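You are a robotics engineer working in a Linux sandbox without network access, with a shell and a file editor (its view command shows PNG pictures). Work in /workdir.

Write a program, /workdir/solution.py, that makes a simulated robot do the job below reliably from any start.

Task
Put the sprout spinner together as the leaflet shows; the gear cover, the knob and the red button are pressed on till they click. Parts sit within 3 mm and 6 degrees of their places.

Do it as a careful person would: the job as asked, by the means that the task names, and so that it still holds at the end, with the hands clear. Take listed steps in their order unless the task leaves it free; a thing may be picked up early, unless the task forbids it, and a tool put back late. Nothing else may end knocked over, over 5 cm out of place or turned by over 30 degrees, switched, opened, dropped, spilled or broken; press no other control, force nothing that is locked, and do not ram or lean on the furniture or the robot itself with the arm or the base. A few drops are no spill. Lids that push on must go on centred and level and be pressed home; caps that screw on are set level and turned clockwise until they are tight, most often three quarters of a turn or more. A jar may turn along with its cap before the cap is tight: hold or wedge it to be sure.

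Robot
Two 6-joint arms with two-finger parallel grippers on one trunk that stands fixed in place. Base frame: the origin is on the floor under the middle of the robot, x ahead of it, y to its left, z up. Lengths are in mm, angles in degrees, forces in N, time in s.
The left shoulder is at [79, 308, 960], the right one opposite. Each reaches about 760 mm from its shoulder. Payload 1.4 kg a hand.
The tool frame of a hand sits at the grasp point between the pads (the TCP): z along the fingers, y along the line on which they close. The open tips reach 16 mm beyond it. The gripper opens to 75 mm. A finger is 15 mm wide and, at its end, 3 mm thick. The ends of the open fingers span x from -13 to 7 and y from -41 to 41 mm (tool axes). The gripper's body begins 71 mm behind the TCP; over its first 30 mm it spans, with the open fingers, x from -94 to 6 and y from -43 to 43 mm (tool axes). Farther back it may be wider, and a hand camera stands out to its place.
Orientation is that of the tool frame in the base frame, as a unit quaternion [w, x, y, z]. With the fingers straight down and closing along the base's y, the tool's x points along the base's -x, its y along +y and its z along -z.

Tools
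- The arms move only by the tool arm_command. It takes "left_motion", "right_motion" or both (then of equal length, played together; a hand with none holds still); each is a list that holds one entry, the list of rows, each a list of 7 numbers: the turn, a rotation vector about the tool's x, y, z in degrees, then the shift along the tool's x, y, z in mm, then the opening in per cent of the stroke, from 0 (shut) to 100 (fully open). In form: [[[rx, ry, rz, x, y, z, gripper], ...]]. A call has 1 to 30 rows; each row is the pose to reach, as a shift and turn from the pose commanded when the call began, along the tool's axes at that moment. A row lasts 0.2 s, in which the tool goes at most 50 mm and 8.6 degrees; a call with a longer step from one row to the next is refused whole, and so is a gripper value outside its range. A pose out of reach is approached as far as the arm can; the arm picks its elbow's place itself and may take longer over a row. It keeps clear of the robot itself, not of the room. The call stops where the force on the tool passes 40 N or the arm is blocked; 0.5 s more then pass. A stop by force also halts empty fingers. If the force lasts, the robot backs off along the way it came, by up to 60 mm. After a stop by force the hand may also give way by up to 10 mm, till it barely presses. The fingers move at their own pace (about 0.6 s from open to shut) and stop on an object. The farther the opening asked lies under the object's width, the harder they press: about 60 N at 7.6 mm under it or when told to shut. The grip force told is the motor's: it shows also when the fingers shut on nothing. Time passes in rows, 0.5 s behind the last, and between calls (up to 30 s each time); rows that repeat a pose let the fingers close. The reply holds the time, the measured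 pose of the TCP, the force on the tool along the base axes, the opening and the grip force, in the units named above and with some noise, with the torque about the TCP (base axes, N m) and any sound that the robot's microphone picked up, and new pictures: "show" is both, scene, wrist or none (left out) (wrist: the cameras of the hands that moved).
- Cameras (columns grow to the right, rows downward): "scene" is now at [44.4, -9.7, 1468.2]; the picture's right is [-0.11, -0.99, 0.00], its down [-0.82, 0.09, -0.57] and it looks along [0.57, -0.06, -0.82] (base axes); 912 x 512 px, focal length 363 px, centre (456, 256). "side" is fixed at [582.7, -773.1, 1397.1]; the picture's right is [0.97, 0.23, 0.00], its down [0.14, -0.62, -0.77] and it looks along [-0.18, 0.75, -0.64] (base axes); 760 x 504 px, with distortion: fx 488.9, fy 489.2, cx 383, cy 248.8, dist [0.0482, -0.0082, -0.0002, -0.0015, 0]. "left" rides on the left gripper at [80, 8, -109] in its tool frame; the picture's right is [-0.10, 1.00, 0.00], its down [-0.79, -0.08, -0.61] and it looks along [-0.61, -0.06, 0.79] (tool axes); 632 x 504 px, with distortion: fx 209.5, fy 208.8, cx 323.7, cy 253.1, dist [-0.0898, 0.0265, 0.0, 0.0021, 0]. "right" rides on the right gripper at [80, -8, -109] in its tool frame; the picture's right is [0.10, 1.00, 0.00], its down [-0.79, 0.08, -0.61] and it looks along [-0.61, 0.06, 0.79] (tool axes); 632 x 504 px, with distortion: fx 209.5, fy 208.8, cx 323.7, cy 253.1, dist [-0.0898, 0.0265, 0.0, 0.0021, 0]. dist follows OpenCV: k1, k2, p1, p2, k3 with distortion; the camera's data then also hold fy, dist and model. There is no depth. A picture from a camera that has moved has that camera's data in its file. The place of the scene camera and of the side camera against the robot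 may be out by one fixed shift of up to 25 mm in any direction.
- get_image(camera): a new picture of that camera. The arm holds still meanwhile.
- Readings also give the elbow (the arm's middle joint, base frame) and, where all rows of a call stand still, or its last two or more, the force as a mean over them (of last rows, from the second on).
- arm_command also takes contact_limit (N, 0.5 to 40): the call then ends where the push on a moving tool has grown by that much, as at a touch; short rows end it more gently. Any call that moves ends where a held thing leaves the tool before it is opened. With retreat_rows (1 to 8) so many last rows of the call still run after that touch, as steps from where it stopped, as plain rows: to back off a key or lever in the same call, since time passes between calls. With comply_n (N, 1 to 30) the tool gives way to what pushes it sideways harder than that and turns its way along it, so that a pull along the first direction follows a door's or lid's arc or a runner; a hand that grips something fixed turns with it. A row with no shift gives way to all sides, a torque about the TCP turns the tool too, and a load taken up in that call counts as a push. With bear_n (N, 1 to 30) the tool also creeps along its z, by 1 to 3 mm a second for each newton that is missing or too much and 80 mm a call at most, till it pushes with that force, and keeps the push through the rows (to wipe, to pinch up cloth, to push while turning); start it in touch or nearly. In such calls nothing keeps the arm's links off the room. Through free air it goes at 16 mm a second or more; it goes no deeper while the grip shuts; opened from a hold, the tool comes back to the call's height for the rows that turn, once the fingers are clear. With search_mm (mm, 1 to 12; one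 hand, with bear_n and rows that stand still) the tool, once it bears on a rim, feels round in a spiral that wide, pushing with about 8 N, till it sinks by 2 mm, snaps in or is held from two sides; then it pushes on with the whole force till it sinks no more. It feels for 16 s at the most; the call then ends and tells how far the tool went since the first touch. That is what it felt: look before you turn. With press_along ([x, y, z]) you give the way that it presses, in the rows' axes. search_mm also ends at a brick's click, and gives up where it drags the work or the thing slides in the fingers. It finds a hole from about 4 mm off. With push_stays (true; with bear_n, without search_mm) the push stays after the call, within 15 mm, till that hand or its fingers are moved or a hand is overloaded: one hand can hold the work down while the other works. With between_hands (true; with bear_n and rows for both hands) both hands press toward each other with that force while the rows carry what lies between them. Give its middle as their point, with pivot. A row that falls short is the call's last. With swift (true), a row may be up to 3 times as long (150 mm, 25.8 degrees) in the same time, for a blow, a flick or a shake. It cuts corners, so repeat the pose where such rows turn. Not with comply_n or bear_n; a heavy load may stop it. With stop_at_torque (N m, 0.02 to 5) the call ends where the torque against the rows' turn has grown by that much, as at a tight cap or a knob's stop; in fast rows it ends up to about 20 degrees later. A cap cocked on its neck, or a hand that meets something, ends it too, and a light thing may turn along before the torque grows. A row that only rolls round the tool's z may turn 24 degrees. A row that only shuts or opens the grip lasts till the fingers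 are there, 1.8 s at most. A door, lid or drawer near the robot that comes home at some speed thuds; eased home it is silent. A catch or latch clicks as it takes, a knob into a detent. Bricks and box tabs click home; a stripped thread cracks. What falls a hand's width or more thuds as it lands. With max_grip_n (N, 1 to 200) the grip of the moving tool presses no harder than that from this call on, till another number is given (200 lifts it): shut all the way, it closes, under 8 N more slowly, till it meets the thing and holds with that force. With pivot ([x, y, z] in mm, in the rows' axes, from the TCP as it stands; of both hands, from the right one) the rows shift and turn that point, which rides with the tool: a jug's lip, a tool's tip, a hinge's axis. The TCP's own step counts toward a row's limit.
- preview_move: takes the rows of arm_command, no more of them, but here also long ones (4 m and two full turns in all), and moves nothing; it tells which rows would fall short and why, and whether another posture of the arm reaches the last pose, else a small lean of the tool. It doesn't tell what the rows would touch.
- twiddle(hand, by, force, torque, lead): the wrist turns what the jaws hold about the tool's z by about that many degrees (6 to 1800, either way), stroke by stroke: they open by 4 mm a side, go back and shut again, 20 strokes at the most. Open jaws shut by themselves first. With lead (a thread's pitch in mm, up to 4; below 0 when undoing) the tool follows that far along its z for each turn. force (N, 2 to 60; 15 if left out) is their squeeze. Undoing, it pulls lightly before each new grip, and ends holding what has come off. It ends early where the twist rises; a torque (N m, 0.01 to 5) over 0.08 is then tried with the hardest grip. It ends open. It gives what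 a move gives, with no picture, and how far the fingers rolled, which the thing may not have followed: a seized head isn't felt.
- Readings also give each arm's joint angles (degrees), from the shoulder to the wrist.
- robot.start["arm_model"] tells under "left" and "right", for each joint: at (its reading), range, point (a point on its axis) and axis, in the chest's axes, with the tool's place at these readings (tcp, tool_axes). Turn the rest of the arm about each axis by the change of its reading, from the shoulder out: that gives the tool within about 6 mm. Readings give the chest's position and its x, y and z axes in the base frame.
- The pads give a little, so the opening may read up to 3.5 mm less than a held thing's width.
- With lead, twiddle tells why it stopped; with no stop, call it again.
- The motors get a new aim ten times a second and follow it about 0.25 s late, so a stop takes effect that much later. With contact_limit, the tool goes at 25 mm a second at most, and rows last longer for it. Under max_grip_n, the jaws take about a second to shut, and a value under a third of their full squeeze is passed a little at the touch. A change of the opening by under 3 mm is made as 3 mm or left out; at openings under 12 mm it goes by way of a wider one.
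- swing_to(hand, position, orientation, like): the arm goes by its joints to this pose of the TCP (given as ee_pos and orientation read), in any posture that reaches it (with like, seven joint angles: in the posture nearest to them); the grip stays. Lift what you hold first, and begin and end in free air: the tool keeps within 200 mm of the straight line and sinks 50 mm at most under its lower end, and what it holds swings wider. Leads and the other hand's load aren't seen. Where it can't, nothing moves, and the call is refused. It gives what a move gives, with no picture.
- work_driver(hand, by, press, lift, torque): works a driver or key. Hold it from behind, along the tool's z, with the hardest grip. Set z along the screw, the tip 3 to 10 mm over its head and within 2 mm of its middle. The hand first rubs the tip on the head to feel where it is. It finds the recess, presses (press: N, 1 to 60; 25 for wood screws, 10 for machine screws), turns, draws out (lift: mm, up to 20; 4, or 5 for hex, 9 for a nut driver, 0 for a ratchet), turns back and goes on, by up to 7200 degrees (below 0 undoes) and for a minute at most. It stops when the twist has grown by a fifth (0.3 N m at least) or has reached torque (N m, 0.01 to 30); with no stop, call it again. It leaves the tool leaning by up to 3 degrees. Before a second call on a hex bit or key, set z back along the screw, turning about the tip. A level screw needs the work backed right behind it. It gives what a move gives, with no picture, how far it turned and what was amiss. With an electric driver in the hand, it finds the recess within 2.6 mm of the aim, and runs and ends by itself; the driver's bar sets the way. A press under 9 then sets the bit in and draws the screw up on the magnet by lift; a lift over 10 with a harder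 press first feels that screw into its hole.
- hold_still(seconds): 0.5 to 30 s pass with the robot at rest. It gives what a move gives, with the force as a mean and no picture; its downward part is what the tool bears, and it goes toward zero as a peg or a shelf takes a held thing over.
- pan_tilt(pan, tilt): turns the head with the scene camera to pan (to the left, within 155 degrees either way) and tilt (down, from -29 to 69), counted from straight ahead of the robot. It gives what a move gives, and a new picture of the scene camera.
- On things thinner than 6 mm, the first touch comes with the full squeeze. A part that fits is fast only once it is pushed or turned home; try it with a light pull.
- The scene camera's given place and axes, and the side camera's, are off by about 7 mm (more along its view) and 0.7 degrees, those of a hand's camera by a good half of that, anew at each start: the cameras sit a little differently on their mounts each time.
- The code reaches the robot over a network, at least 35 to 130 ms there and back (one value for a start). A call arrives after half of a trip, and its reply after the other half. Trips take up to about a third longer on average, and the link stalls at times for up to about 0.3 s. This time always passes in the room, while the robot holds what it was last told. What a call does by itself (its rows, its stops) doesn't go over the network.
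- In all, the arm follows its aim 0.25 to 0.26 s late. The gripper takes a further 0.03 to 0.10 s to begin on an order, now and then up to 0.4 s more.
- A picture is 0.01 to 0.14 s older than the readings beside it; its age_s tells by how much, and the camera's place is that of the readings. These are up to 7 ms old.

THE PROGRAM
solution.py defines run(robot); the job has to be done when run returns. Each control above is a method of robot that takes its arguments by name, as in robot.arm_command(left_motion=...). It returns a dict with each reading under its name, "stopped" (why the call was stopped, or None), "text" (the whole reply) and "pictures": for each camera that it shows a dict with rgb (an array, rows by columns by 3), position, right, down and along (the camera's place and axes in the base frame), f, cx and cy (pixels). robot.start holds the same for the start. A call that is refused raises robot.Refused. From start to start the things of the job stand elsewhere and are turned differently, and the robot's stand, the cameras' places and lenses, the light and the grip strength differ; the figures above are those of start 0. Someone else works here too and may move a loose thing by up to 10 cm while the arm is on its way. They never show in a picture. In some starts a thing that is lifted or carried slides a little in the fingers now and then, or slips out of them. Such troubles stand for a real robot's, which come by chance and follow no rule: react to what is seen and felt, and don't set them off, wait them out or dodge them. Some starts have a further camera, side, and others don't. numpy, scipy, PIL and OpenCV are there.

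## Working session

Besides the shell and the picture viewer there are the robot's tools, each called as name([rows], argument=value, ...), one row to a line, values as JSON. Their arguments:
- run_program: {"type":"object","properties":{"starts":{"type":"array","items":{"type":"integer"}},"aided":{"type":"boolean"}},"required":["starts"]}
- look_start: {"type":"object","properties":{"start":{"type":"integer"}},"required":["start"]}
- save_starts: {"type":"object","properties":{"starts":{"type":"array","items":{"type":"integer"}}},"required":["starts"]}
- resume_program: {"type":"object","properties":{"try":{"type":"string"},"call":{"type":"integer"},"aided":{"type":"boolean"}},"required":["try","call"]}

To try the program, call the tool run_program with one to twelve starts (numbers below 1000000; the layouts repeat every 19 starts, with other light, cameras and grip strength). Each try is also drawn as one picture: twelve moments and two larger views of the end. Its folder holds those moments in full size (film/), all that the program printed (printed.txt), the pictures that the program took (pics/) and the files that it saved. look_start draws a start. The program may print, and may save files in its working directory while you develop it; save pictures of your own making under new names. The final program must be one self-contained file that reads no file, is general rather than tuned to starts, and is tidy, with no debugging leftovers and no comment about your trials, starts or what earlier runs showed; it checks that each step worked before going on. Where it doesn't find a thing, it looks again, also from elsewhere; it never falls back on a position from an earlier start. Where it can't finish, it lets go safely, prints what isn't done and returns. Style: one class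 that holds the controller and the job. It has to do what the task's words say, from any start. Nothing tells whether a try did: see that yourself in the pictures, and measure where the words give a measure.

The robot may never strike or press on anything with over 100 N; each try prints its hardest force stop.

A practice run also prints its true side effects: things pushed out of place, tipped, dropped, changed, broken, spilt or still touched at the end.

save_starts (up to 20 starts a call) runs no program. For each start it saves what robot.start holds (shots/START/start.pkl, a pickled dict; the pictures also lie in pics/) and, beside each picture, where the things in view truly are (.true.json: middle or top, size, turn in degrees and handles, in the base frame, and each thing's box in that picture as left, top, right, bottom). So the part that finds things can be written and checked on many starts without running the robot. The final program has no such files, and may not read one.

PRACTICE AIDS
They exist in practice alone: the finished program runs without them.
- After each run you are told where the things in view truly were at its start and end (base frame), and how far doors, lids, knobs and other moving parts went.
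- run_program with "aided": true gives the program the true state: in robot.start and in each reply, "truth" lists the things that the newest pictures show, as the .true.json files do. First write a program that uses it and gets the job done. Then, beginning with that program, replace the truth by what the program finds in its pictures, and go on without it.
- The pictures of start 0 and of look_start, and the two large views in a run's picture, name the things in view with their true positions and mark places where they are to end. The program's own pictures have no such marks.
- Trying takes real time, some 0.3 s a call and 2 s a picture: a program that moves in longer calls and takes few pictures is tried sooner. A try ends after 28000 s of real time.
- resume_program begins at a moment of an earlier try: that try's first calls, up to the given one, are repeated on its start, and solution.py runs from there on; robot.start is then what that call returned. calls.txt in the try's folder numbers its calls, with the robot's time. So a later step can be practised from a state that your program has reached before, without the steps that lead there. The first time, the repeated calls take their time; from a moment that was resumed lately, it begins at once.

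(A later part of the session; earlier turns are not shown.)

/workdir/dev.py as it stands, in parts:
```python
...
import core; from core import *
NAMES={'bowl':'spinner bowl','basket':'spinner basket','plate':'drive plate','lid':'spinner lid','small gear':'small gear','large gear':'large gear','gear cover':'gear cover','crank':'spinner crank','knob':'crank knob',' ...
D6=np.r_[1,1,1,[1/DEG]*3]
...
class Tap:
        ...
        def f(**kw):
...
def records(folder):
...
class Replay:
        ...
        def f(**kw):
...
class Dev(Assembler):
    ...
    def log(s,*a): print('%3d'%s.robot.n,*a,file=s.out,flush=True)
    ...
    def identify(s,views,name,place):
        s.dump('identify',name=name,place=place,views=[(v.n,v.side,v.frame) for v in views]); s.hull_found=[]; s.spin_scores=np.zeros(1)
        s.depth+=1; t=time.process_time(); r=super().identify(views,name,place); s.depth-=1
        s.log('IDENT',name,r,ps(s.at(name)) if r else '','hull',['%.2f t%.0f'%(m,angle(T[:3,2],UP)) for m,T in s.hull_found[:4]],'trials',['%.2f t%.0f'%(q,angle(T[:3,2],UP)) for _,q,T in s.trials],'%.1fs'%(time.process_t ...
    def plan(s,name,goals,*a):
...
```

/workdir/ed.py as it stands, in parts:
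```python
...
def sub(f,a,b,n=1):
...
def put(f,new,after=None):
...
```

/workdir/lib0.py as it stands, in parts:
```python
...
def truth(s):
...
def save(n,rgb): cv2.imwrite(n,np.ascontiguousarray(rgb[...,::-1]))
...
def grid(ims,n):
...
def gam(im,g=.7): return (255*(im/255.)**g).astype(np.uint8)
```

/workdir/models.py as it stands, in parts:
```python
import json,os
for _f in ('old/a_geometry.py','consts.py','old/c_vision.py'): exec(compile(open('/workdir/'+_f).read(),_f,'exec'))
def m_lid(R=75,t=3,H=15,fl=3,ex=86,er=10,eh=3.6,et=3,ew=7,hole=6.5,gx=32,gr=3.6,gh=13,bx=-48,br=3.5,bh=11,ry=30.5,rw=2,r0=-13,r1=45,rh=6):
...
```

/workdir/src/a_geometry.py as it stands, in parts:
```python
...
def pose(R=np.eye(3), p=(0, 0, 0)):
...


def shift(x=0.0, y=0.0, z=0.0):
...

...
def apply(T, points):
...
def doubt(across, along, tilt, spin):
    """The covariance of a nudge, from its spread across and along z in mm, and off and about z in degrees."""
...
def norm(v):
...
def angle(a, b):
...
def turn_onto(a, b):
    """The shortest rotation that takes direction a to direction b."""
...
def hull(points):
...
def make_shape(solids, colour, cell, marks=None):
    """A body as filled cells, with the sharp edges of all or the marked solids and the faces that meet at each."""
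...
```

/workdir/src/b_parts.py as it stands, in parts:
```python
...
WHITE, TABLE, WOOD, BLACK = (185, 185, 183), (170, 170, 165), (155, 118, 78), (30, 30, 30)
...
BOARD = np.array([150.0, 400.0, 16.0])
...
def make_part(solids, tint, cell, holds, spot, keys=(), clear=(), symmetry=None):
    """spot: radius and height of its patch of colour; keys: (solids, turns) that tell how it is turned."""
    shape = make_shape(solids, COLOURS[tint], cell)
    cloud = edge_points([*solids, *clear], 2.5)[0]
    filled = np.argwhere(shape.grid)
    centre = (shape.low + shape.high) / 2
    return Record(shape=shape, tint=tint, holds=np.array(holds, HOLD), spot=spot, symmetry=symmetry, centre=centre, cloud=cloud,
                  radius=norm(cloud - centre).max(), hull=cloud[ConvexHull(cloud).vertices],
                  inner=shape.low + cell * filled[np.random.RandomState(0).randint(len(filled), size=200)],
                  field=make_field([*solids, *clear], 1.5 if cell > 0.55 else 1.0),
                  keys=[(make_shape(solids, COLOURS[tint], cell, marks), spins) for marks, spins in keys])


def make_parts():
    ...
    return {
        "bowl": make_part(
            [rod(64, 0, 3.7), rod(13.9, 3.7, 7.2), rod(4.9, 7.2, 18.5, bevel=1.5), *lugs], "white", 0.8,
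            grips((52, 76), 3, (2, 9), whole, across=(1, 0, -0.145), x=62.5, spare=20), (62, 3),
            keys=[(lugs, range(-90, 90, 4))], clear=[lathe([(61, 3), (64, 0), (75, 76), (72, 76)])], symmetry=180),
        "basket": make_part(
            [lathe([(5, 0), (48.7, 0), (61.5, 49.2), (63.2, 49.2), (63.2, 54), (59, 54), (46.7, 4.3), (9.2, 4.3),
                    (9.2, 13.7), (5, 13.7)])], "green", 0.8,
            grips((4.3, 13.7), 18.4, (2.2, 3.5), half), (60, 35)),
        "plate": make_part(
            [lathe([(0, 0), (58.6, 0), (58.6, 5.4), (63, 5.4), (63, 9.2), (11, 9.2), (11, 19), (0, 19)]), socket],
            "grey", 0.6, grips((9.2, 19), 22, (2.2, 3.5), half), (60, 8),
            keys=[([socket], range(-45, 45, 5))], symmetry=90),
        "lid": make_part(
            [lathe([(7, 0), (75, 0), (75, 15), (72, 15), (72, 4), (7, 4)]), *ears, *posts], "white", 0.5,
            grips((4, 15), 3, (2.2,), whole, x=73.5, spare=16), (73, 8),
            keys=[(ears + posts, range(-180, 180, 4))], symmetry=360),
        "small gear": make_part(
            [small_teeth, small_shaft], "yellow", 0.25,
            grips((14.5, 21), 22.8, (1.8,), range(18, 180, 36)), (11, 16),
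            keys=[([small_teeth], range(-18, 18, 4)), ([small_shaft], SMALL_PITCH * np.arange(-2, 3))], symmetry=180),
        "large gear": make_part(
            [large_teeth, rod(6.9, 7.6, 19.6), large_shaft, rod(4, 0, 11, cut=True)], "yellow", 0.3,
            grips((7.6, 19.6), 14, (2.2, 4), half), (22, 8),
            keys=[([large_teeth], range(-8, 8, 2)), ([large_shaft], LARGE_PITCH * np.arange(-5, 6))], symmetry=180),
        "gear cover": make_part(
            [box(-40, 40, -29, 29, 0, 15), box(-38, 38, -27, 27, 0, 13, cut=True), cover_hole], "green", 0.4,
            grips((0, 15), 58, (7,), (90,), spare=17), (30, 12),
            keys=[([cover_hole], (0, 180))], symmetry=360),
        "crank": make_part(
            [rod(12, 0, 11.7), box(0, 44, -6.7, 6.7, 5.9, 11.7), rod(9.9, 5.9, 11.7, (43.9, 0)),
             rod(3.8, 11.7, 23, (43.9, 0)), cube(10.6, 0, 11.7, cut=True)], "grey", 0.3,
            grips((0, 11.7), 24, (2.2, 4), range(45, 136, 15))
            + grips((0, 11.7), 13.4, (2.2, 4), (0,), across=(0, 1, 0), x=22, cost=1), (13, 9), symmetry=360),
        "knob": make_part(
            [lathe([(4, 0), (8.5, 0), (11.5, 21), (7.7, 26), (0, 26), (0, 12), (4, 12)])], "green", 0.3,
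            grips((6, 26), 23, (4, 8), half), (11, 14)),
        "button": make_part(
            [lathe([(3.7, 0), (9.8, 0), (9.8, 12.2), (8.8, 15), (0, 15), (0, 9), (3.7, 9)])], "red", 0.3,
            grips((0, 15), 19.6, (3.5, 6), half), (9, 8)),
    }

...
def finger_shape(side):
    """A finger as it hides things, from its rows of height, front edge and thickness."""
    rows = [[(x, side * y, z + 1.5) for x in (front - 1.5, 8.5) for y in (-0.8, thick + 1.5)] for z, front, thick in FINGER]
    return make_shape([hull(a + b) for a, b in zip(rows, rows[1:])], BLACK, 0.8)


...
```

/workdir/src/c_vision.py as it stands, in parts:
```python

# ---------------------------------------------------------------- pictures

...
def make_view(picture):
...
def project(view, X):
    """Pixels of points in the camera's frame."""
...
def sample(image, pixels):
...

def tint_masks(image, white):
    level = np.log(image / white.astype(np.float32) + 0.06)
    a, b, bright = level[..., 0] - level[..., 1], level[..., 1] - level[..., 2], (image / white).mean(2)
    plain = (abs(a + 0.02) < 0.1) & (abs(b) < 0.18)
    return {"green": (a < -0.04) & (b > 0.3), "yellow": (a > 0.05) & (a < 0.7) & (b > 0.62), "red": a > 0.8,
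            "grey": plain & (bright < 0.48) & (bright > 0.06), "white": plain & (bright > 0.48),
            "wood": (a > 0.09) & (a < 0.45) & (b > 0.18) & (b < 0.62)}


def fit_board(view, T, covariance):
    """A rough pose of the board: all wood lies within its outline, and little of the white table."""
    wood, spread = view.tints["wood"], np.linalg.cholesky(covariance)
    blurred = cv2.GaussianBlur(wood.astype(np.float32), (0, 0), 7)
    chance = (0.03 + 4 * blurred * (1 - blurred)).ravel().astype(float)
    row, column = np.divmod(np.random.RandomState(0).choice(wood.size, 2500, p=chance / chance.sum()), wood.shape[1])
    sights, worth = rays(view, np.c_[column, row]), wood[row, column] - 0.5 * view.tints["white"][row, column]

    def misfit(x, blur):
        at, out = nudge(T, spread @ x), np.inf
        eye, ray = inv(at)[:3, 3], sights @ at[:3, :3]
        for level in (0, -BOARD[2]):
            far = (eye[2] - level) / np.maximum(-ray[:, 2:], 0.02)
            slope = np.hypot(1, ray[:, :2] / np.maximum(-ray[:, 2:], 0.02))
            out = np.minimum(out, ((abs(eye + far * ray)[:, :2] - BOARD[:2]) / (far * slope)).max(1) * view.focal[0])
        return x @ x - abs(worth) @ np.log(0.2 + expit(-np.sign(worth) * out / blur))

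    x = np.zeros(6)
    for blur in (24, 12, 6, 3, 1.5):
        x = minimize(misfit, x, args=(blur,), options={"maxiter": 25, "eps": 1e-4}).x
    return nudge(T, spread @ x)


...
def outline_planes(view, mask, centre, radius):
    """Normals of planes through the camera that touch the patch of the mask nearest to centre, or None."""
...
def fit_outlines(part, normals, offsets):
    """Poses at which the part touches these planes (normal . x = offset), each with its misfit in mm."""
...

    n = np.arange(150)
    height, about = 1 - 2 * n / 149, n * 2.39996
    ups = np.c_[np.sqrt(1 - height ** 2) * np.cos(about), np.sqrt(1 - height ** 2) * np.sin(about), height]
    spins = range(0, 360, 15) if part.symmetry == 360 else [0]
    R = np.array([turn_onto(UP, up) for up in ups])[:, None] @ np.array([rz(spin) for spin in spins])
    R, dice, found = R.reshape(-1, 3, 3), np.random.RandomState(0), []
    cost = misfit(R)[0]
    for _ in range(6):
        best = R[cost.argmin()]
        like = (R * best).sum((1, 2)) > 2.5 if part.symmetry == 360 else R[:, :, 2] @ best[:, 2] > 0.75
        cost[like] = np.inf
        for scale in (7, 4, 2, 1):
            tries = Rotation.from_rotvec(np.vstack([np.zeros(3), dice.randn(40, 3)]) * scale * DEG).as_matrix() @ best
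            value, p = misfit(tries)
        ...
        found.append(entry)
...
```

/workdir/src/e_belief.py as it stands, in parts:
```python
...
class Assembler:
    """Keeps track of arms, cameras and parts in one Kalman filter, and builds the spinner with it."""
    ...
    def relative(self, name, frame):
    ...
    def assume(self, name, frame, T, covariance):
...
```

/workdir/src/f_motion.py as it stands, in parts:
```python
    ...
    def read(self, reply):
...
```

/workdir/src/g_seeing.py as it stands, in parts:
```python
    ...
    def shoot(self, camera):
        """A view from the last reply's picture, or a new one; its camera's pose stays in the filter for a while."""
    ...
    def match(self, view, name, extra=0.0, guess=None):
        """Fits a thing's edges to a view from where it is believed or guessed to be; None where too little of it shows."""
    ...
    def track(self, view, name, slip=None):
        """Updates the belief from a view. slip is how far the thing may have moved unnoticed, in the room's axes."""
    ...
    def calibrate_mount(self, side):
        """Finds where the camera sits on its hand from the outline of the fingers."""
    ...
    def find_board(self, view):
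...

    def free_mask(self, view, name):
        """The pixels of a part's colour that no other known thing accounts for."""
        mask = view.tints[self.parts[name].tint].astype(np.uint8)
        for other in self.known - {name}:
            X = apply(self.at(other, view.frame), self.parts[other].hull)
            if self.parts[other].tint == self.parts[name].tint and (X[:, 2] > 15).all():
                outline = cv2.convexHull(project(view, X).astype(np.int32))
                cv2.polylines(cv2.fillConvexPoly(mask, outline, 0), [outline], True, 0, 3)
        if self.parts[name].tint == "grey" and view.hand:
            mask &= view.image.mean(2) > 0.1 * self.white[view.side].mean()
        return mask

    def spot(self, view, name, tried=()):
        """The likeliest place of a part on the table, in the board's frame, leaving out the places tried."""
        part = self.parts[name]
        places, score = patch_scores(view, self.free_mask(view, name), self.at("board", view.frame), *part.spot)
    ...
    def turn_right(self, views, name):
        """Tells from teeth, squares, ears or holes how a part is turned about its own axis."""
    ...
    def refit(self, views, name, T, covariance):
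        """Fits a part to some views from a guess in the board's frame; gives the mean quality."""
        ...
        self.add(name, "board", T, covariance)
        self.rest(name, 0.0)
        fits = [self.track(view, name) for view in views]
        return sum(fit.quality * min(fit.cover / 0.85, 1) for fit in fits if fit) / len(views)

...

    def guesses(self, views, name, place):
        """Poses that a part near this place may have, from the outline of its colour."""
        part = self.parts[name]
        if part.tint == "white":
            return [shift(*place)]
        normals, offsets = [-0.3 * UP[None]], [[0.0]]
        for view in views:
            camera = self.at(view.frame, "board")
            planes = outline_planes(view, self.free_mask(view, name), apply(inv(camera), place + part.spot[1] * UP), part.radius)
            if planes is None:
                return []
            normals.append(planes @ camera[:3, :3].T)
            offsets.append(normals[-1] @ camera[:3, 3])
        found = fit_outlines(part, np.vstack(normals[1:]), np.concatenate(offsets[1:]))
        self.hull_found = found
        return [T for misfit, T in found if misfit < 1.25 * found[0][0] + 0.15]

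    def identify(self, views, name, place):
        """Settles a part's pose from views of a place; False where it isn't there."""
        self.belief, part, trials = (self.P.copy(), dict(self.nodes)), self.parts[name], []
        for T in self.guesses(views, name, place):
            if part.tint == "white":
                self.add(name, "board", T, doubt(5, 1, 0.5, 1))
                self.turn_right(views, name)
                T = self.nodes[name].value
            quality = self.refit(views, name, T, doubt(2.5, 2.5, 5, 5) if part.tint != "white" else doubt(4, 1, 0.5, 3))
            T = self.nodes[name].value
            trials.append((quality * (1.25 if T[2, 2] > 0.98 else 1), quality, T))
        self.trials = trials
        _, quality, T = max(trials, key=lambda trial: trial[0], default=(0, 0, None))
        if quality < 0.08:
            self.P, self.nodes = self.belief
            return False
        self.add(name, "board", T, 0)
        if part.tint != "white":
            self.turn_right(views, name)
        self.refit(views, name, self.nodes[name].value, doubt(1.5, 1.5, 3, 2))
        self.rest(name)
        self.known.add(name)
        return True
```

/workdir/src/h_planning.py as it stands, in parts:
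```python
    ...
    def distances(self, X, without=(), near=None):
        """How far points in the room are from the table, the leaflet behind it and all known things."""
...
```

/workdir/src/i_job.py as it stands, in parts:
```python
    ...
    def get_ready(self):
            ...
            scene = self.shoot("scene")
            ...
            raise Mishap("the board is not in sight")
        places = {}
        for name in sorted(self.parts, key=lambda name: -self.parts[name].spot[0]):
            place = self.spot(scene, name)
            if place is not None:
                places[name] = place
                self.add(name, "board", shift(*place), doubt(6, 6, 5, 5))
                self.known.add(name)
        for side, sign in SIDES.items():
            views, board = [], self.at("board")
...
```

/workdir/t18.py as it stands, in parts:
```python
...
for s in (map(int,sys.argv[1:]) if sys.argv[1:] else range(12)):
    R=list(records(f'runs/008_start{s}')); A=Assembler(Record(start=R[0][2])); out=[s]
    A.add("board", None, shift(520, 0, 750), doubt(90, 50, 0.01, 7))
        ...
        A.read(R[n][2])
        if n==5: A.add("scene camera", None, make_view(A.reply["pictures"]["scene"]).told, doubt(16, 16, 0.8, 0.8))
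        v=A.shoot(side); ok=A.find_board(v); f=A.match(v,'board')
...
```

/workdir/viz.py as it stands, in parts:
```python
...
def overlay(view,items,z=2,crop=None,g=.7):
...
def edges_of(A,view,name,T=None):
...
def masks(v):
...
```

```bash
cd /workdir && cat > t19.py <<'E'
from viz import *
ims=[]
for s,n,side in ((1,5,'scene'),(3,5,'scene'),(3,6,'left'),(7,6,'left')):
    R=list(records(f'runs/008_start{s}')); A=Assembler(Record(start=R[0][2]))
    A.add("board", None, shift(520, 0, 750), doubt(90, 50, 0.01, 7))
    for k,sd in ((1,'left'),(2,'left')):
        A.read(R[k][2]); A.calibrate_mount(sd)
    A.read(R[5][2]); A.add("scene camera", None, make_view(A.reply["pictures"]["scene"]).told, doubt(16, 16, 0.8, 0.8))
    if n>5: A.track(A.shoot('scene'),'board'); A.read(R[n][2])
    v=A.shoot(side); prior,J=A.relative('board',v.frame); T=fit_board(v,prior,J@A.P@J.T+doubt(2,2,.2,.2)); e=edges_of(A,v,'board',T); e0=edges_of(A,v,'board'); v.image=masks(v).astype(np.float32)
    ims.append(cv2.resize(overlay(v,[(e,(255,0,255)),(e0,(0,255,255))],1),(760,504)))
save('v/a.png',grid(ims,2))
E
python t19.py
```

```text
(no output)
```

View /workdir/v/a.png

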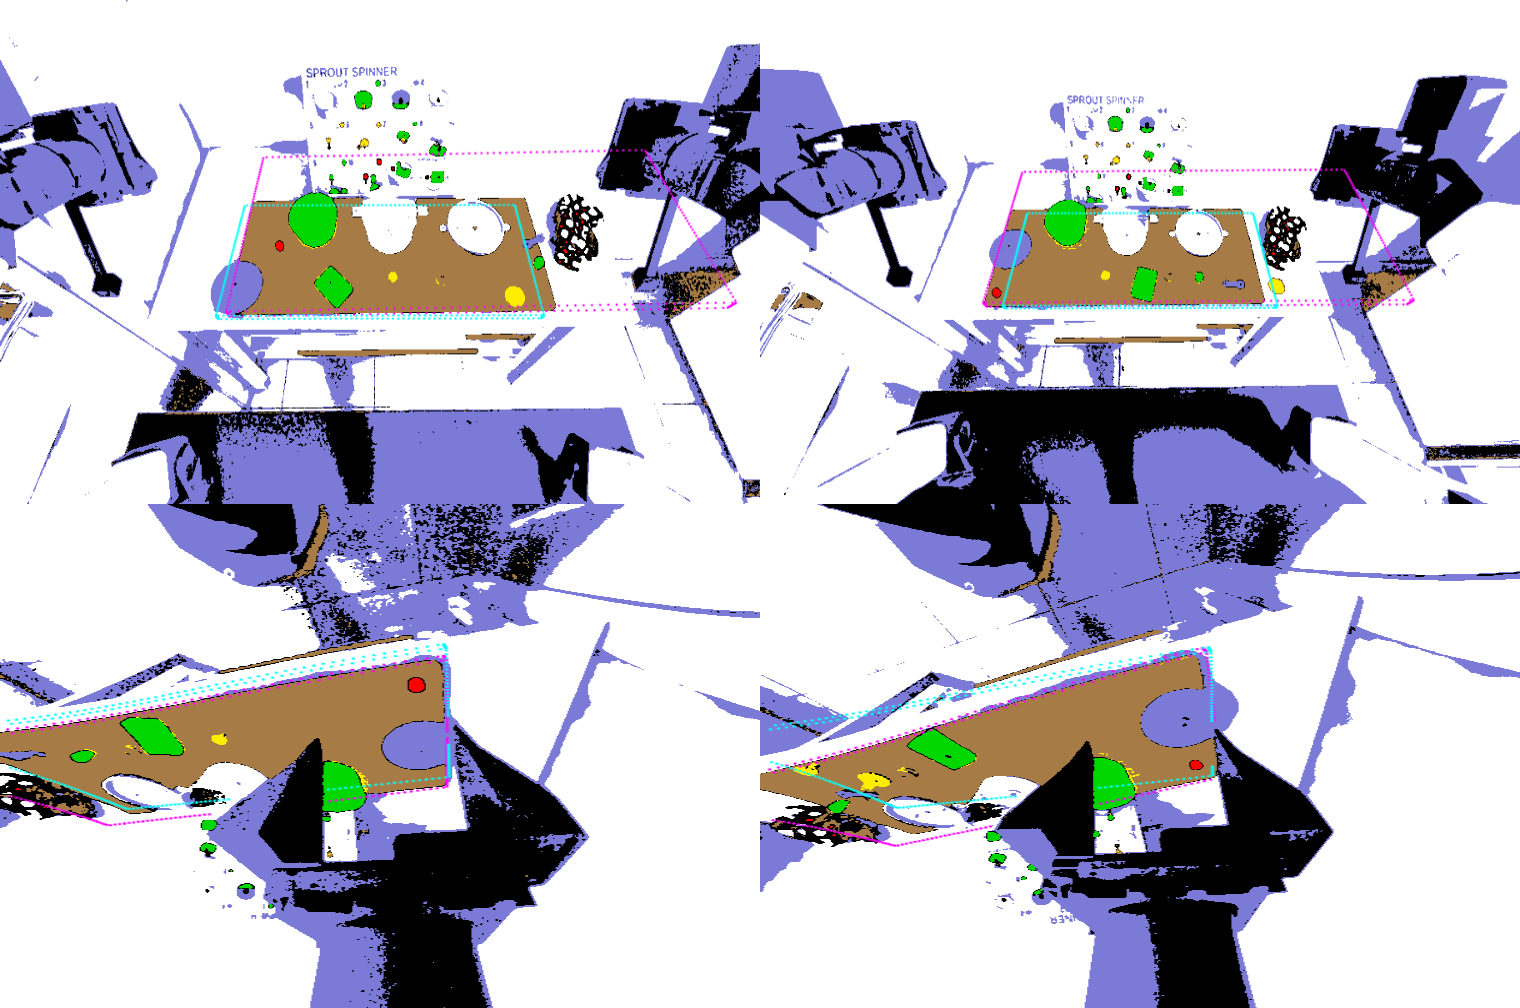

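```bash
cd /workdir && python - <<'E'
from ed import *
sub('c_vision.py','(a > 0.09) & (a < 0.45) & (b > 0.18) & (b < 0.62)}','(a > 0.09) & (b > a) & (b > 0.2) & (b < 0.62)}')
sub('c_vision.py','''    wood, spread = view.tints["wood"], np.linalg.cholesky(covariance)
''','''    _, labels, stats, _ = cv2.connectedComponentsWithStats(tidy(view.tints["wood"], 3))
    wood, spread = (labels > 0) & (stats[:, 4] > 0.3 * stats[1:, 4].max(initial=0))[labels], np.linalg.cholesky(covariance)
''')
sub('c_vision.py','wood[row, column] - 0.5 * view.tints["white"][row, column]','(wood - 0.6 * view.tints["white"] - 0.2 * view.tints["grey"])[row, column]')
put('c_vision.py','''
def tidy(mask, size):
    """A mask without its specks."""
    return cv2.morphologyEx(mask.astype(np.uint8), cv2.MORPH_OPEN, np.ones((size, size), np.uint8))
''',after='tint_masks')
E
(python t18.py > v/o1.txt &  python t16.py | cut -c1-60 > v/o2.txt; wait; cat v/o1.txt v/o2.txt)
```

```text
0 1:0.73 1:0.61 1:0.64 1:0.69 1:0.56 1:0.54 1:0.59 (571.6 -31.1 758.0 y0.0 t0.0) [ 0.58  0.61  0.21  0.89  1.25 -3.36] [-0.59  0.24 -0.15  2.04 -1.35  0.04]
1 1:0.64 1:0.59 1:0.54 1:0.70 1:0.66 1:0.69 1:0.57 (514.1 -35.2 760.9 y-0.3 t0.0) [ 0.28  0.22  0.4   1.83  1.78 -0.3 ] [ 0.22 -0.01 -0.02  3.27  2.48 -1.66]
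2 1:0.65 1:0.62 1:0.56 1:0.66 1:0.65 1:0.68 1:0.69 (480.1 -29.1 757.3 y0.0 t0.0) [ 0.18  0.33 -0.   -0.61 -0.59 -1.19] [-0.44  0.63 -0.25 -0.6  -1.08  1.04]
3 1:0.72 1:0.60 1:0.50 1:0.59 1:0.63 1:0.59 1:0.69 (508.8 21.3 760.8 y0.0 t0.0) [ 0.21 -0.04  0.26  3.8  -0.17  0.8 ] [ 0.26  0.34  0.3   4.18  0.9  -2.27]
4 1:0.62 1:0.62 1:0.55 1:0.65 1:0.58 1:0.63 1:0.71 (560.8 -38.5 755.0 y-0.3 t0.0) [ 0.62  0.72  0.5   2.8   2.73 -3.42] [-0.5   0.72 -0.12  3.12  0.5  -1.65]
5 1:0.63 1:0.51 1:0.55 1:0.58 1:0.60 1:0.64 1:0.64 (503.6 -49.1 759.6 y0.3 t0.0) [ 0.05  0.62 -0.    3.19  0.15 -1.64] [-0.18  0.25  0.33  4.8   0.73 -2.23]
6 1:0.68 1:0.57 1:0.55 1:0.68 1:0.62 1:0.63 1:0.71 (525.7 -29.5 757.4 y-0.1 t0.0) [ 0.01  0.17 -0.27 -0.08 -0.62 -0.44] [-0.14  0.3   0.11 -0.59  0.76  1.27]
7 1:0.68 1:0.63 1:0.60 1:0.73 1:0.68 1:0.66 1:0.71 (516.8 23.9 758.1 y0.2 t0.0) [-0.65 -0.04  0.18  1.67 -3.62  4.84] [ 0.44  0.45  0.26  1.8   0.7  -4.28]
8 1:0.64 1:0.61 1:0.61 1:0.69 1:0.65 1:0.61 1:0.68 (576.3 19.1 757.2 y-0.1 t0.0) [ 0.14  0.02 -0.11 -0.78  0.1   1.04] [-0.    0.47  0.28  0.26  1.51 -0.  ]
9 1:0.73 1:0.50 1:0.52 1:0.57 1:0.63 1:0.60 1:0.62 (527.9 -82.5 758.3 y-0.2 t0.0) [-0.15 -0.08 -0.27 -3.22 -0.5   1.32] [-0.31 -0.01  0.02  1.42  0.39 -1.05]
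10 1:0.78 1:0.64 1:0.62 1:0.69 1:0.66 1:0.53 1:0.56 (566.4 18.4 757.7 y0.2 t0.0) [ 0.21  0.59  0.45  3.97 -0.04 -1.28] [-0.09  0.25  0.12  0.15  0.28 -1.55]
11 1:0.67 1:0.65 1:0.56 1:0.69 1:0.65 1:0.66 1:0.65 (563.1 17.5 758.9 y-0.0 t0.0) [0.8  0.48 0.69 2.99 3.33 1.9 ] [-0.76  0.12  0.25  2.79 -0.83  1.83]
0 True (590.3 -41.5 765.4 y0.6 t0.0) 1.4s [574. -30.] lid:31
1 True (522.6 -18.6 757.3 y0.3 t0.0) 1.4s [522.55 -18.58] ba
2 True (494.1 -28.4 759.7 y-0.4 t0.0) 1.4s [474. -30.] lid:1
3 True (520.3 36.2 768.0 y0.7 t0.0) 1.6s [524.  20.] lid:235
4 True (565.4 -30.7 763.6 y-0.2 t0.0) 1.2s [574. -30.] lid:2
5 True (503.8 -42.5 767.7 y0.2 t0.0) 1.3s [521. -46.] basket
6 True (520.7 -18.4 762.3 y-0.4 t0.0) 1.4s [520.73 -18.39] b
7 True (514.3 13.1 757.6 y0.5 t0.0) 1.6s [514.35  13.08] bow
8 True (569.6 33.0 766.7 y-0.2 t0.0) 1.5s [574.  20.] lid:26
9 True (521.0 -80.6 765.4 y0.2 t0.0) 1.5s [524. -80.] basket
10 True (571.8 2.5 762.5 y-0.4 t0.0) 1.3s [571.79   2.54] li
11 True (578.5 19.8 762.4 y-0.1 t0.0) 1.4s [574.  20.] lid:1
12 True (534.0 -73.3 768.1 y0.5 t0.0) 1.4s [524. -80.] lid:2
13 True (567.3 22.9 770.0 y-0.0 t0.0) 1.4s [567.3   22.92] b
14 True (473.9 65.6 751.9 y-0.1 t0.0) 1.1s [471.  64.] baske
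15 True (463.4 25.8 760.0 y-0.1 t0.0) 1.2s [474.  20.] lid:2
16 True (477.4 -33.5 766.6 y-0.5 t0.0) 1.4s [474. -30.] lid:
17 True (564.5 26.4 762.5 y-0.8 t0.0) 1.4s [564.49  26.36] b
18 True (485.7 43.0 768.6 y0.3 t0.0) 1.2s [476.  49.] lid:23
```

```bash
cd /workdir && python - <<'E'
from ed import *
put('c_vision.py','''
def patch_scores(view, mask, board, radius, height, length=0):
    """Places on the table, and how well a round or oblong patch of the mask shows at each."""
    x, y = np.meshgrid(np.arange(-260.0, 300, 2), np.arange(-640.0, 640, 2))
    places = np.stack([x, y, 0 * x], -1)
    pixels = project(view, apply(board, places + height * UP))
    top, motley = (sample(m.astype(np.float32), pixels) for m in (mask, tidy(~np.any(list(view.tints.values()), 0), 2)))
    u, v = 2 * np.mgrid[-50:51, -50:51]
    scores = []
    for t in np.arange(0, 180, 22.5 if length else 180) * DEG:
        r = np.hypot(np.maximum(abs(u * np.cos(t) + v * np.sin(t)) - length / 2, 0), v * np.cos(t) - u * np.sin(t))
        disc, around = r < radius, (r > radius + 7) & (r < radius + 22)
        scores.append(cv2.filter2D(top, -1, (disc / disc.sum() - 0.8 * around / around.sum()).astype(np.float32)))
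    score = np.max(scores, 0) - cv2.GaussianBlur(motley, (0, 0), 10)
    return places, np.where((x > -BOARD[0] - 25) & (x < BOARD[0] + 20) & (abs(y) < 570), score, -1)
''')
sub('b_parts.py',"spare=17), (30, 12),","spare=17), (30, 12, 22),")
sub('b_parts.py',"cost=1), (13, 9), symmetry","cost=1), (10, 9, 44), symmetry")
sub('b_parts.py',"spot: radius and height of its patch of colour","spot: radius, height and length of its patch of colour")
E
cat >> lib0.py <<'E'
BC={0:(574,-30),1:(524,-30),2:(474,-30),3:(524,20),4:(574,-30),5:(521,-46),6:(524,-30),7:(524,20),8:(574,20),9:(524,-80),10:(574,20),11:(574,20),12:(524,-80),13:(574,20),14:(471,64),15:(474,20),16:(474,-30),17:(574,20),18:(476,49)}
E
cat > t16.py <<'E'
from viz import *; from lib0 import *
for s in range(12):
    R=list(records(f'runs/008_start{s}')); A=Assembler(Record(start=R[0][2])); A.read(R[5][2]);  A.add("scene camera", None, make_view(A.reply["pictures"]["scene"]).told, doubt(16, 16, 0.8, 0.8))
    T=truth(s); A.add('board',None,shift(520,0,750),doubt(90,50,.01,7)); v=A.shoot('scene'); t=time.time(); ok=A.find_board(v); B=A.at('board')
    out=[s]; c=np.array(BC[s])
    for name in sorted(A.parts,key=lambda n:-A.parts[n].spot[0]-sum(A.parts[n].spot[2:])/2):
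        sc=patch_scores(v,A.free_mask(v,name),A.at('board',v.frame),*A.parts[name].spot)
        p=A.spot(v,name)
        if p is None: out.append(name+':None'); continue
        second=sc[1][norm(sc[0]-p)>A.parts[name].spot[0]+40].max()
        A.add(name,'board',shift(*p)@shift(*-A.parts[name].centre[:2]),0); A.known.add(name); e=norm(p[:2]-(np.array(T[NAMES[name]]['centre'][:2])-c))
        out.append('%s:%.0f(%.0f/%.0f)'%(name[:3],e,100*sc[1].max(),100*second))
    print(*out)
E
python t16.py
```

```text
0 lid:2(81/70) bow:1(67/47) bas:21(79/44) pla:3(99/19) gea:5(94/25) cra:1(71/68) lar:3(100/37) sma:1(97/30) kno:2(97/63) but:2(96/0)
1 lid:5(82/67) bow:2(67/46) bas:18(82/43) pla:4(96/18) gea:2(97/22) cra:1(80/56) lar:2(100/30) sma:1(95/18) kno:3(97/71) but:0(98/0)
2 lid:5(86/66) bow:3(67/49) bas:16(83/43) pla:2(97/20) gea:2(95/22) cra:1(76/66) lar:1(99/35) sma:1(99/20) kno:3(98/60) but:0(100/0)
3 lid:1(83/74) bow:0(72/53) bas:20(81/43) pla:2(100/30) gea:1(97/24) cra:2(79/75) lar:16(91/39) sma:1(99/31) kno:3(99/68) but:1(96/0)
4 lid:3(79/70) bow:2(67/53) bas:19(81/41) pla:4(90/15) gea:3(91/26) cra:614(82/78) lar:2(98/35) sma:2(98/24) kno:4(98/69) but:2(99/0)
5 lid:7(75/73) bow:2(69/49) bas:19(78/44) pla:4(99/26) gea:2(96/22) cra:631(74/69) lar:4(98/35) sma:1(98/38) kno:4(99/60) but:4(98/0)
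6 lid:6(83/70) bow:2(68/51) bas:19(80/43) pla:9(87/14) gea:2(97/21) cra:1(75/52) lar:3(100/34) sma:2(98/28) kno:3(96/57) but:0(90/0)
7 lid:1(82/75) bow:2(75/48) bas:17(82/43) pla:4(97/35) gea:2(94/20) cra:283(79/68) lar:2(99/34) sma:4(96/34) kno:3(97/72) but:1(99/0)
8 lid:2(79/68) bow:2(68/45) bas:22(78/44) pla:3(99/10) gea:4(95/29) cra:1(83/57) lar:8(72/34) sma:1(98/15) kno:2(95/70) but:2(92/0)
9 lid:5(83/66) bow:0(67/53) bas:18(79/42) pla:4(96/13) gea:2(94/19) cra:524(80/65) lar:1(97/30) sma:1(91/17) kno:12(96/59) but:1(98/0)
10 lid:3(80/66) bow:2(69/43) bas:19(80/44) pla:5(95/13) gea:2(96/21) cra:512(77/74) lar:2(100/34) sma:1(99/14) kno:3(97/64) but:2(90/0)
11 lid:4(81/67) bow:2(67/46) bas:17(82/44) pla:2(98/20) gea:3(96/22) cra:499(87/70) lar:2(98/34) sma:1(99/11) kno:12(98/54) but:1(94/0)
```

```bash
cd /workdir && sed -i 's/half), (60, 35)),/half), (62, 35, 26)),/' src/b_parts.py && cat > t19.py <<'E'
from viz import *; from lib0 import *
for s in range(12):
    R=list(records(f'runs/008_start{s}')); A=Assembler(Record(start=R[0][2])); A.read(R[5][2]);  A.add("scene camera", None, make_view(A.reply["pictures"]["scene"]).told, doubt(16, 16, 0.8, 0.8))
    T=truth(s); A.add('board',None,shift(520,0,750),doubt(90,50,.01,7)); v=A.shoot('scene'); A.track(v,'board') or A.find_board(v); c=np.array(BC[s]); B=A.at('board',v.frame)
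    A.add('plate','board',shift(*A.spot(v,'plate')),0); A.known.add('plate')
    t=np.r_[np.array(T['spinner crank']['centre'][:2])-c,0]; f=A.spot(v,'crank',[t]); out=[s]
    for p in (t,f,A.at('plate','board')[:3,3]+[30,0,0]):
        g=np.c_[np.random.randn(300,2)*8,np.full(300,9)]+p; u=project(v,apply(B,g))[None]; m=sample(v.tints['grey'].astype(np.float32),u)[0]>.9; px=sample(v.image,u)[0][m]/A.white['scene']; l=np.log(px+.06)
        out+=[p[:2].round(),np.percentile(px.mean(1),[10,50,90]).round(2),np.median(l[:,0]-l[:,1]).round(2),np.median(l[:,1]-l[:,2]).round(2),'|']
    print(*out)
E
python t19.py
```

```text
0 [-123. -304.] [0.31 0.41 0.43] -0.03 -0.05 | [-172.  212.] [0.33 0.39 0.45] 0.02 0.08 | [ 18. 332.] [0.22 0.24 0.26] -0.05 -0.05 |
1 [  10. -383.] [0.4  0.45 0.46] -0.03 -0.05 | [146. -56.] [0.4  0.43 0.45] -0.03 0.04 | [-68. 388.] [0.25 0.29 0.31] -0.03 -0.05 |
2 [-120. -317.] [0.26 0.4  0.43] -0.05 -0.08 | [  68. -446.] [0.16 0.28 0.4 ] 0.05 0.09 | [ 80. 380.] [0.23 0.26 0.28] -0.05 -0.07 |
3 [-107. -314.] [0.31 0.37 0.4 ] -0.02 -0.04 | [146. -44.] [0.38 0.41 0.46] -0.02 0.04 | [ 36. 364.] [0.25 0.27 0.29] -0.04 -0.06 |
4 [-130. -399.] [0.27 0.42 0.44] -0.07 -0.07 | [148. 148.] [0.36 0.36 0.38] -0.0 0.05 | [ 16. 400.] [0.26 0.28 0.31] -0.07 -0.06 |
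5 [-118. -308.] [0.28 0.37 0.38] -0.03 -0.06 | [168. 254.] [0.38 0.42 0.46] 0.03 0.08 | [ 36. 360.] [0.2  0.24 0.25] -0.04 -0.05 |
6 [ -85. -291.] [0.31 0.37 0.39] -0.02 -0.05 | [168. 260.] [0.42 0.44 0.46] 0.03 0.08 | [ 42. 420.] [0.21 0.24 0.26] -0.02 -0.04 |
7 [ -60. -276.] [0.21 0.3  0.33] -0.03 -0.03 | [118. -54.] [0.42 0.44 0.46] 0.05 0.15 | [-18. 366.] [0.23 0.27 0.28] -0.05 -0.04 |
8 [ -85. -291.] [0.33 0.38 0.39] -0.04 -0.06 | [  66. -450.] [0.19 0.29 0.41] 0.05 0.06 | [-30. 380.] [0.27 0.32 0.35] -0.05 -0.08 |
9 [-108. -360.] [0.19 0.4  0.46] -0.02 -0.06 | [150.  96.] [0.25 0.28 0.29] 0.04 0.06 | [ -6. 396.] [0.23 0.26 0.28] -0.03 -0.06 |
10 [ -18. -376.] [0.26 0.41 0.45] -0.03 -0.05 | [150. 108.] [0.37 0.38 0.41] 0.01 0.05 | [-74. 322.] [0.26 0.3  0.33] -0.05 -0.06 |
11 [ -97. -263.] [0.25 0.3  0.32] -0.03 -0.08 | [152. 170.] [0.32 0.33 0.38] 0.01 0.02 | [-18. 368.] [0.28 0.32 0.33] -0.06 -0.1 |
```

```bash
cd /workdir && python - <<'E'
from ed import *
put('c_vision.py','''
def tint_masks(image, white):
    level = np.log(image / white.astype(np.float32) + 0.06)
    a, b, bright = level[..., 0] - level[..., 1], level[..., 1] - level[..., 2], (image / white).mean(2)
    plain, bluish = (abs(a + 0.03) < 0.12) & (abs(b) < 0.18), cv2.blur(a + b, (3, 3)) < -0.015
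    grey = plain & bluish & (bright > 0.07) & (bright < 0.55)
    return {"green": (a < -0.04) & (b > 0.3), "yellow": (a > 0.05) & (a < 0.7) & (b > 0.62), "red": a > 0.8,
            "grey": grey, "white": plain & ~grey & (bright > 0.42), "shade": plain & ~grey & (bright <= 0.42),
            "wood": (a > 0.09) & (b > a) & (b > 0.2) & (b < 0.62)}
''')
sub('c_vision.py','0.2 * view.tints["grey"]','0.2 * view.tints["shade"]')
put('g_seeing.py','''
    def free_mask(self, view, name):
        """The pixels of a part's colour that neither the fingers nor another known thing account for."""
        part = self.parts[name]
        mask = view.tints[part.tint].astype(np.uint8)
        bodies = [apply(self.at(other, view.frame), self.parts[other].hull) for other in self.known - {name}
                  if self.parts[other].tint == part.tint]
        if part.tint == "grey":
            bodies += [apply(T, shape.corners) for shape, T in view.hand[:2]]
        for X in bodies:
            if (X[:, 2] > 15).all():
                outline = cv2.convexHull(project(view, X).astype(np.int32))
                cv2.polylines(cv2.fillConvexPoly(mask, outline, 0), [outline], True, 0, 3)
        return mask
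''')
sub('b_parts.py','''    return make_shape([hull(a + b) for a, b in zip(rows, rows[1:])], BLACK, 0.8)''','''    return Record(corners=np.vstack(rows), **vars(make_shape([hull(a + b) for a, b in zip(rows, rows[1:])], BLACK, 0.8)))''')
put('g_seeing.py','''
    def guesses(self, views, name, place):
        """Poses that a part near this place may have: as last seen, upright, or as the outline of its colour suggests."""
        part, normals, offsets = self.parts[name], [], []
        found = [self.at(name, "board")] if name in self.known else []
        if part.tint == "white":
            return found + [shift(*place)]
        for view in views:
            camera = self.at(view.frame, "board")
            planes = outline_planes(view, self.free_mask(view, name), apply(inv(camera), place + part.spot[1] * UP), part.radius)
            if planes is None:
                return found
            normals.append(planes @ camera[:3, :3].T)
            offsets.append(normals[-1] @ camera[:3, 3])
        fits = fit_outlines(part, np.vstack(normals), np.concatenate(offsets))
        return found + [T for misfit, T in fits if misfit < 1.25 * fits[0][0] + 0.15 or T[2, 2] > 0.98]
''')
put('g_seeing.py','''
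    def identify(self, views, name, place):
        """Settles a part's pose from views of a place; False where it isn't there."""
        self.belief, part, trials = (self.P.copy(), dict(self.nodes)), self.parts[name], []
        for T in self.guesses(views, name, place):
            if part.tint == "white":
                self.add(name, "board", T, doubt(5, 1, 0.5, 1))
                self.turn_right(views, name)
                T = self.nodes[name].value
            quality = self.refit(views, name, T, doubt(2.5, 2.5, 5, 5) if part.tint != "white" else doubt(4, 1, 0.5, 3))
            T, afloat = self.nodes[name].value, self.distances(apply(self.at(name), part.cloud), (name,)).min()
            trials.append((quality * (1.25 if T[2, 2] > 0.98 else 1) / (1 + (afloat / 8) ** 2), quality, T))
        self.trials = trials
        merit, quality, T = max(trials, key=lambda trial: trial[0], default=(0, 0, None))
        if merit < 0.1:
            self.P, self.nodes = self.belief
            return False
        self.add(name, "board", T, 0)
        if part.tint != "white":
            self.turn_right(views, name)
        self.refit(views, name, self.nodes[name].value, doubt(1.5, 1.5, 3, 2))
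        self.rest(name)
        self.known.add(name)
        return True
''')
sub('g_seeing.py',"        self.rest(name, 0.0)\n","")
put('g_seeing.py','''
    def rest(self, name):
        """A part that stands about upright on the board or the table does so exactly."""
        T = self.at(name, "board")
        level = 0.0 if T[2, 3] > -BOARD[2] / 2 else -BOARD[2]
        if angle(T[:3, 2], UP) < 5 and abs(T[2, 3] - level) < 4:
            flat = pose(turn_onto(T[:3, 2], UP) @ T[:3, :3], (*T[:2, 3], level))
            self.assume(name, "board", flat, doubt(1e3, 0.3, 0.2, 1e3))
''')
sub('c_vision.py','''    for _ in range(6):
        best = R[cost.argmin()]
''','''    for k in range(6):
        best = R[cost.argmin() if k else cost[:len(spins)].argmin()]
''')
sub('i_job.py','''        places = {}
        for name in sorted(self.parts, key=lambda name: -self.parts[name].spot[0]):
            place = self.spot(scene, name)
            if place is not None:
                places[name] = place
                self.add(name, "board", shift(*place), doubt(6, 6, 5, 5))
                self.known.add(name)
''','''        places = {}
        for name in sorted(self.parts, key=lambda name: -self.parts[name].spot[0]):
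            place = self.spot(scene, name)
            if place is not None:
                places[name] = place
                self.add(name, "board", shift(*place) @ shift(*-self.parts[name].centre[:2]), doubt(6, 6, 5, 5))
                self.known.add(name)
''')
s=open('dev.py').read()
s=s.replace("""'hull',['%.2f t%.0f'%(m,angle(T[:3,2],UP)) for m,T in s.hull_found[:4]],'trials',['%.2f t%.0f'%(q,angle(T[:3,2],UP)) for _,q,T in s.trials]""","""'trials',['%.2f/%.2f t%.0f'%(m,q,angle(T[:3,2],UP)) for m,q,T in s.trials]""")
open('dev.py','w').write(s)
E
python t16.py | cut -c1-200; cat > chk.py <<'E'
"compare IDENT lines with truth"
import sys,re,glob; from lib0 import *
N={'bowl':'spinner bowl','basket':'spinner basket','plate':'drive plate','lid':'spinner lid','small gear':'small gear','large gear':'large gear','gear cover':'gear cover','crank':'spinner crank','knob':'crank knob','button':'brake button'}
for f in sorted(glob.glob(f'runs/{sys.argv[1]}_start*'),key=lambda f:int(f.split('start')[1])):
    s=int(f.split('start')[1])%19; T=truth(s); print('--',s); B=None
    for l in open(f+'/log.txt'):
        m=re.search(r'board \w+ True \((\S+) (\S+) (\S+)',l)
        if m: B=np.array(m.groups(),float)
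        m=re.match(r' *(\d+) IDENT (.*?) (True|False) (?:\((\S+) (\S+) (\S+) y(\S+) t(\S+)\))?.*trials (.*)',l)
        if m:
            n,name,ok=m.groups()[:3]; t=T[N[name]]
            if ok=='True':
                x,y,z,yaw,tilt=map(float,m.groups()[3:8]); off={'crank':21}.get(name,0)
                e=np.array([x+off*np.cos(np.radians(yaw)),y+off*np.sin(np.radians(yaw))])-B[:2]-(np.array(t['centre'][:2])-BC[s])
                print(n,name,'e',e.round(),'z %.0f t %.0f'%(z-B[2],tilt),'dyaw %.0f'%((yaw-t['turn']+180)%360-180) if 'turn' in t else yaw,m.group(9).replace("'",''))
            else: print(n,name,'FALSE',m.group(9))
        if '>>>' in l: print(l.strip()[:150])
E
python -c "
from lib0 import *; print(truth(0)['spinner crank'])"
```

```text
0 bas:6(95/34) lid:3(80/70) bow:2(67/45) pla:3(94/4) gea:5(95/16) cra:1(39/5) lar:3(100/37) sma:1(97/30) kno:2(97/73) but:2(96/0)
1 bas:8(96/32) lid:5(82/70) bow:2(67/46) pla:1(99/8) gea:2(97/15) cra:1(60/37) lar:2(100/30) sma:1(95/18) kno:3(97/71) but:0(98/0)
2 bas:8(97/32) lid:5(85/73) bow:3(67/45) pla:4(99/13) gea:2(95/17) cra:440(73/62) lar:3(99/35) sma:1(99/20) kno:3(98/54) but:0(100/0)
3 bas:6(96/32) lid:4(82/73) bow:2(67/46) pla:2(96/9) gea:1(97/16) cra:434(62/38) lar:16(91/39) sma:1(99/31) kno:3(99/68) but:1(96/0)
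4 bas:4(96/32) lid:3(79/69) bow:4(68/51) pla:4(95/9) gea:5(93/18) cra:1(79/35) lar:2(98/35) sma:4(99/24) kno:2(98/68) but:2(99/0)
5 bas:9(95/32) lid:7(75/72) bow:2(67/46) pla:2(98/13) gea:2(96/15) cra:429(50/45) lar:2(98/35) sma:1(99/38) kno:4(99/59) but:4(98/0)
6 bas:8(95/31) lid:6(83/67) bow:2(67/48) pla:7(80/3) gea:2(97/16) cra:3(34/8) lar:3(100/34) sma:2(98/28) kno:3(96/40) but:0(91/0)
7 bas:7(97/32) lid:1(81/69) bow:2(68/47) pla:2(97/5) gea:2(94/14) cra:331(36/33) lar:2(99/34) sma:4(96/34) kno:3(97/72) but:1(99/0)
8 bas:4(93/33) lid:2(78/67) bow:2(68/45) pla:3(99/6) gea:4(96/16) cra:1(55/45) lar:8(72/34) sma:1(98/15) kno:2(95/71) but:2(92/0)
9 bas:8(94/32) lid:5(83/66) bow:2(67/52) pla:4(99/4) gea:2(94/16) cra:2(44/25) lar:1(97/30) sma:1(91/17) kno:12(97/49) but:1(98/0)
10 bas:6(96/33) lid:3(78/65) bow:2(67/38) pla:3(98/5) gea:2(96/16) cra:3(47/6) lar:2(100/34) sma:1(99/15) kno:3(97/64) but:2(90/0)
11 bas:7(97/32) lid:3(79/69) bow:2(67/45) pla:2(98/10) gea:3(96/16) cra:4(54/50) lar:2(98/34) sma:1(99/11) kno:12(98/52) but:1(94/0)
{'name': 'spinner crank', 'centre': [451.0, -334.0, 767.0], 'size': [66.0, 24.0, 23.0], 'yaw': 52.0, 'tilt': 0, 'foot_top_z': [756.0, 779.0], 'box': [-75, 238, 0, 262]}
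```

```bash
cd /workdir && cat >> viz.py <<'E'
def scene_of(folder):
    R=list(records(folder)); A=Assembler(Record(start=R[0][2])); A.read(R[5][2]);  A.add("scene camera", None, make_view(A.reply["pictures"]["scene"]).told, doubt(16, 16, 0.8, 0.8))
    A.add('board',None,shift(520,0,750),doubt(90,50,.01,7)); v=A.shoot('scene'); A.find_board(v); return A,v
E
cat > t19.py <<'E'
from viz import *; from lib0 import *
ims=[]
for s in (2,3,5,7):
    A,v=scene_of(f'runs/008_start{s}'); l=np.log(v.image/A.white['scene']+.06); blue=np.clip(128-(l[...,0]-l[...,2])*600,0,255).astype(np.uint8)
    ims+=[np.vstack([x[170:350,230:700] for x in (gam(v.image),masks(v),np.dstack([blue]*3))])]
save('v/a.png',grid(ims,4))
E
python t19.py
```

```text
(no output)
```

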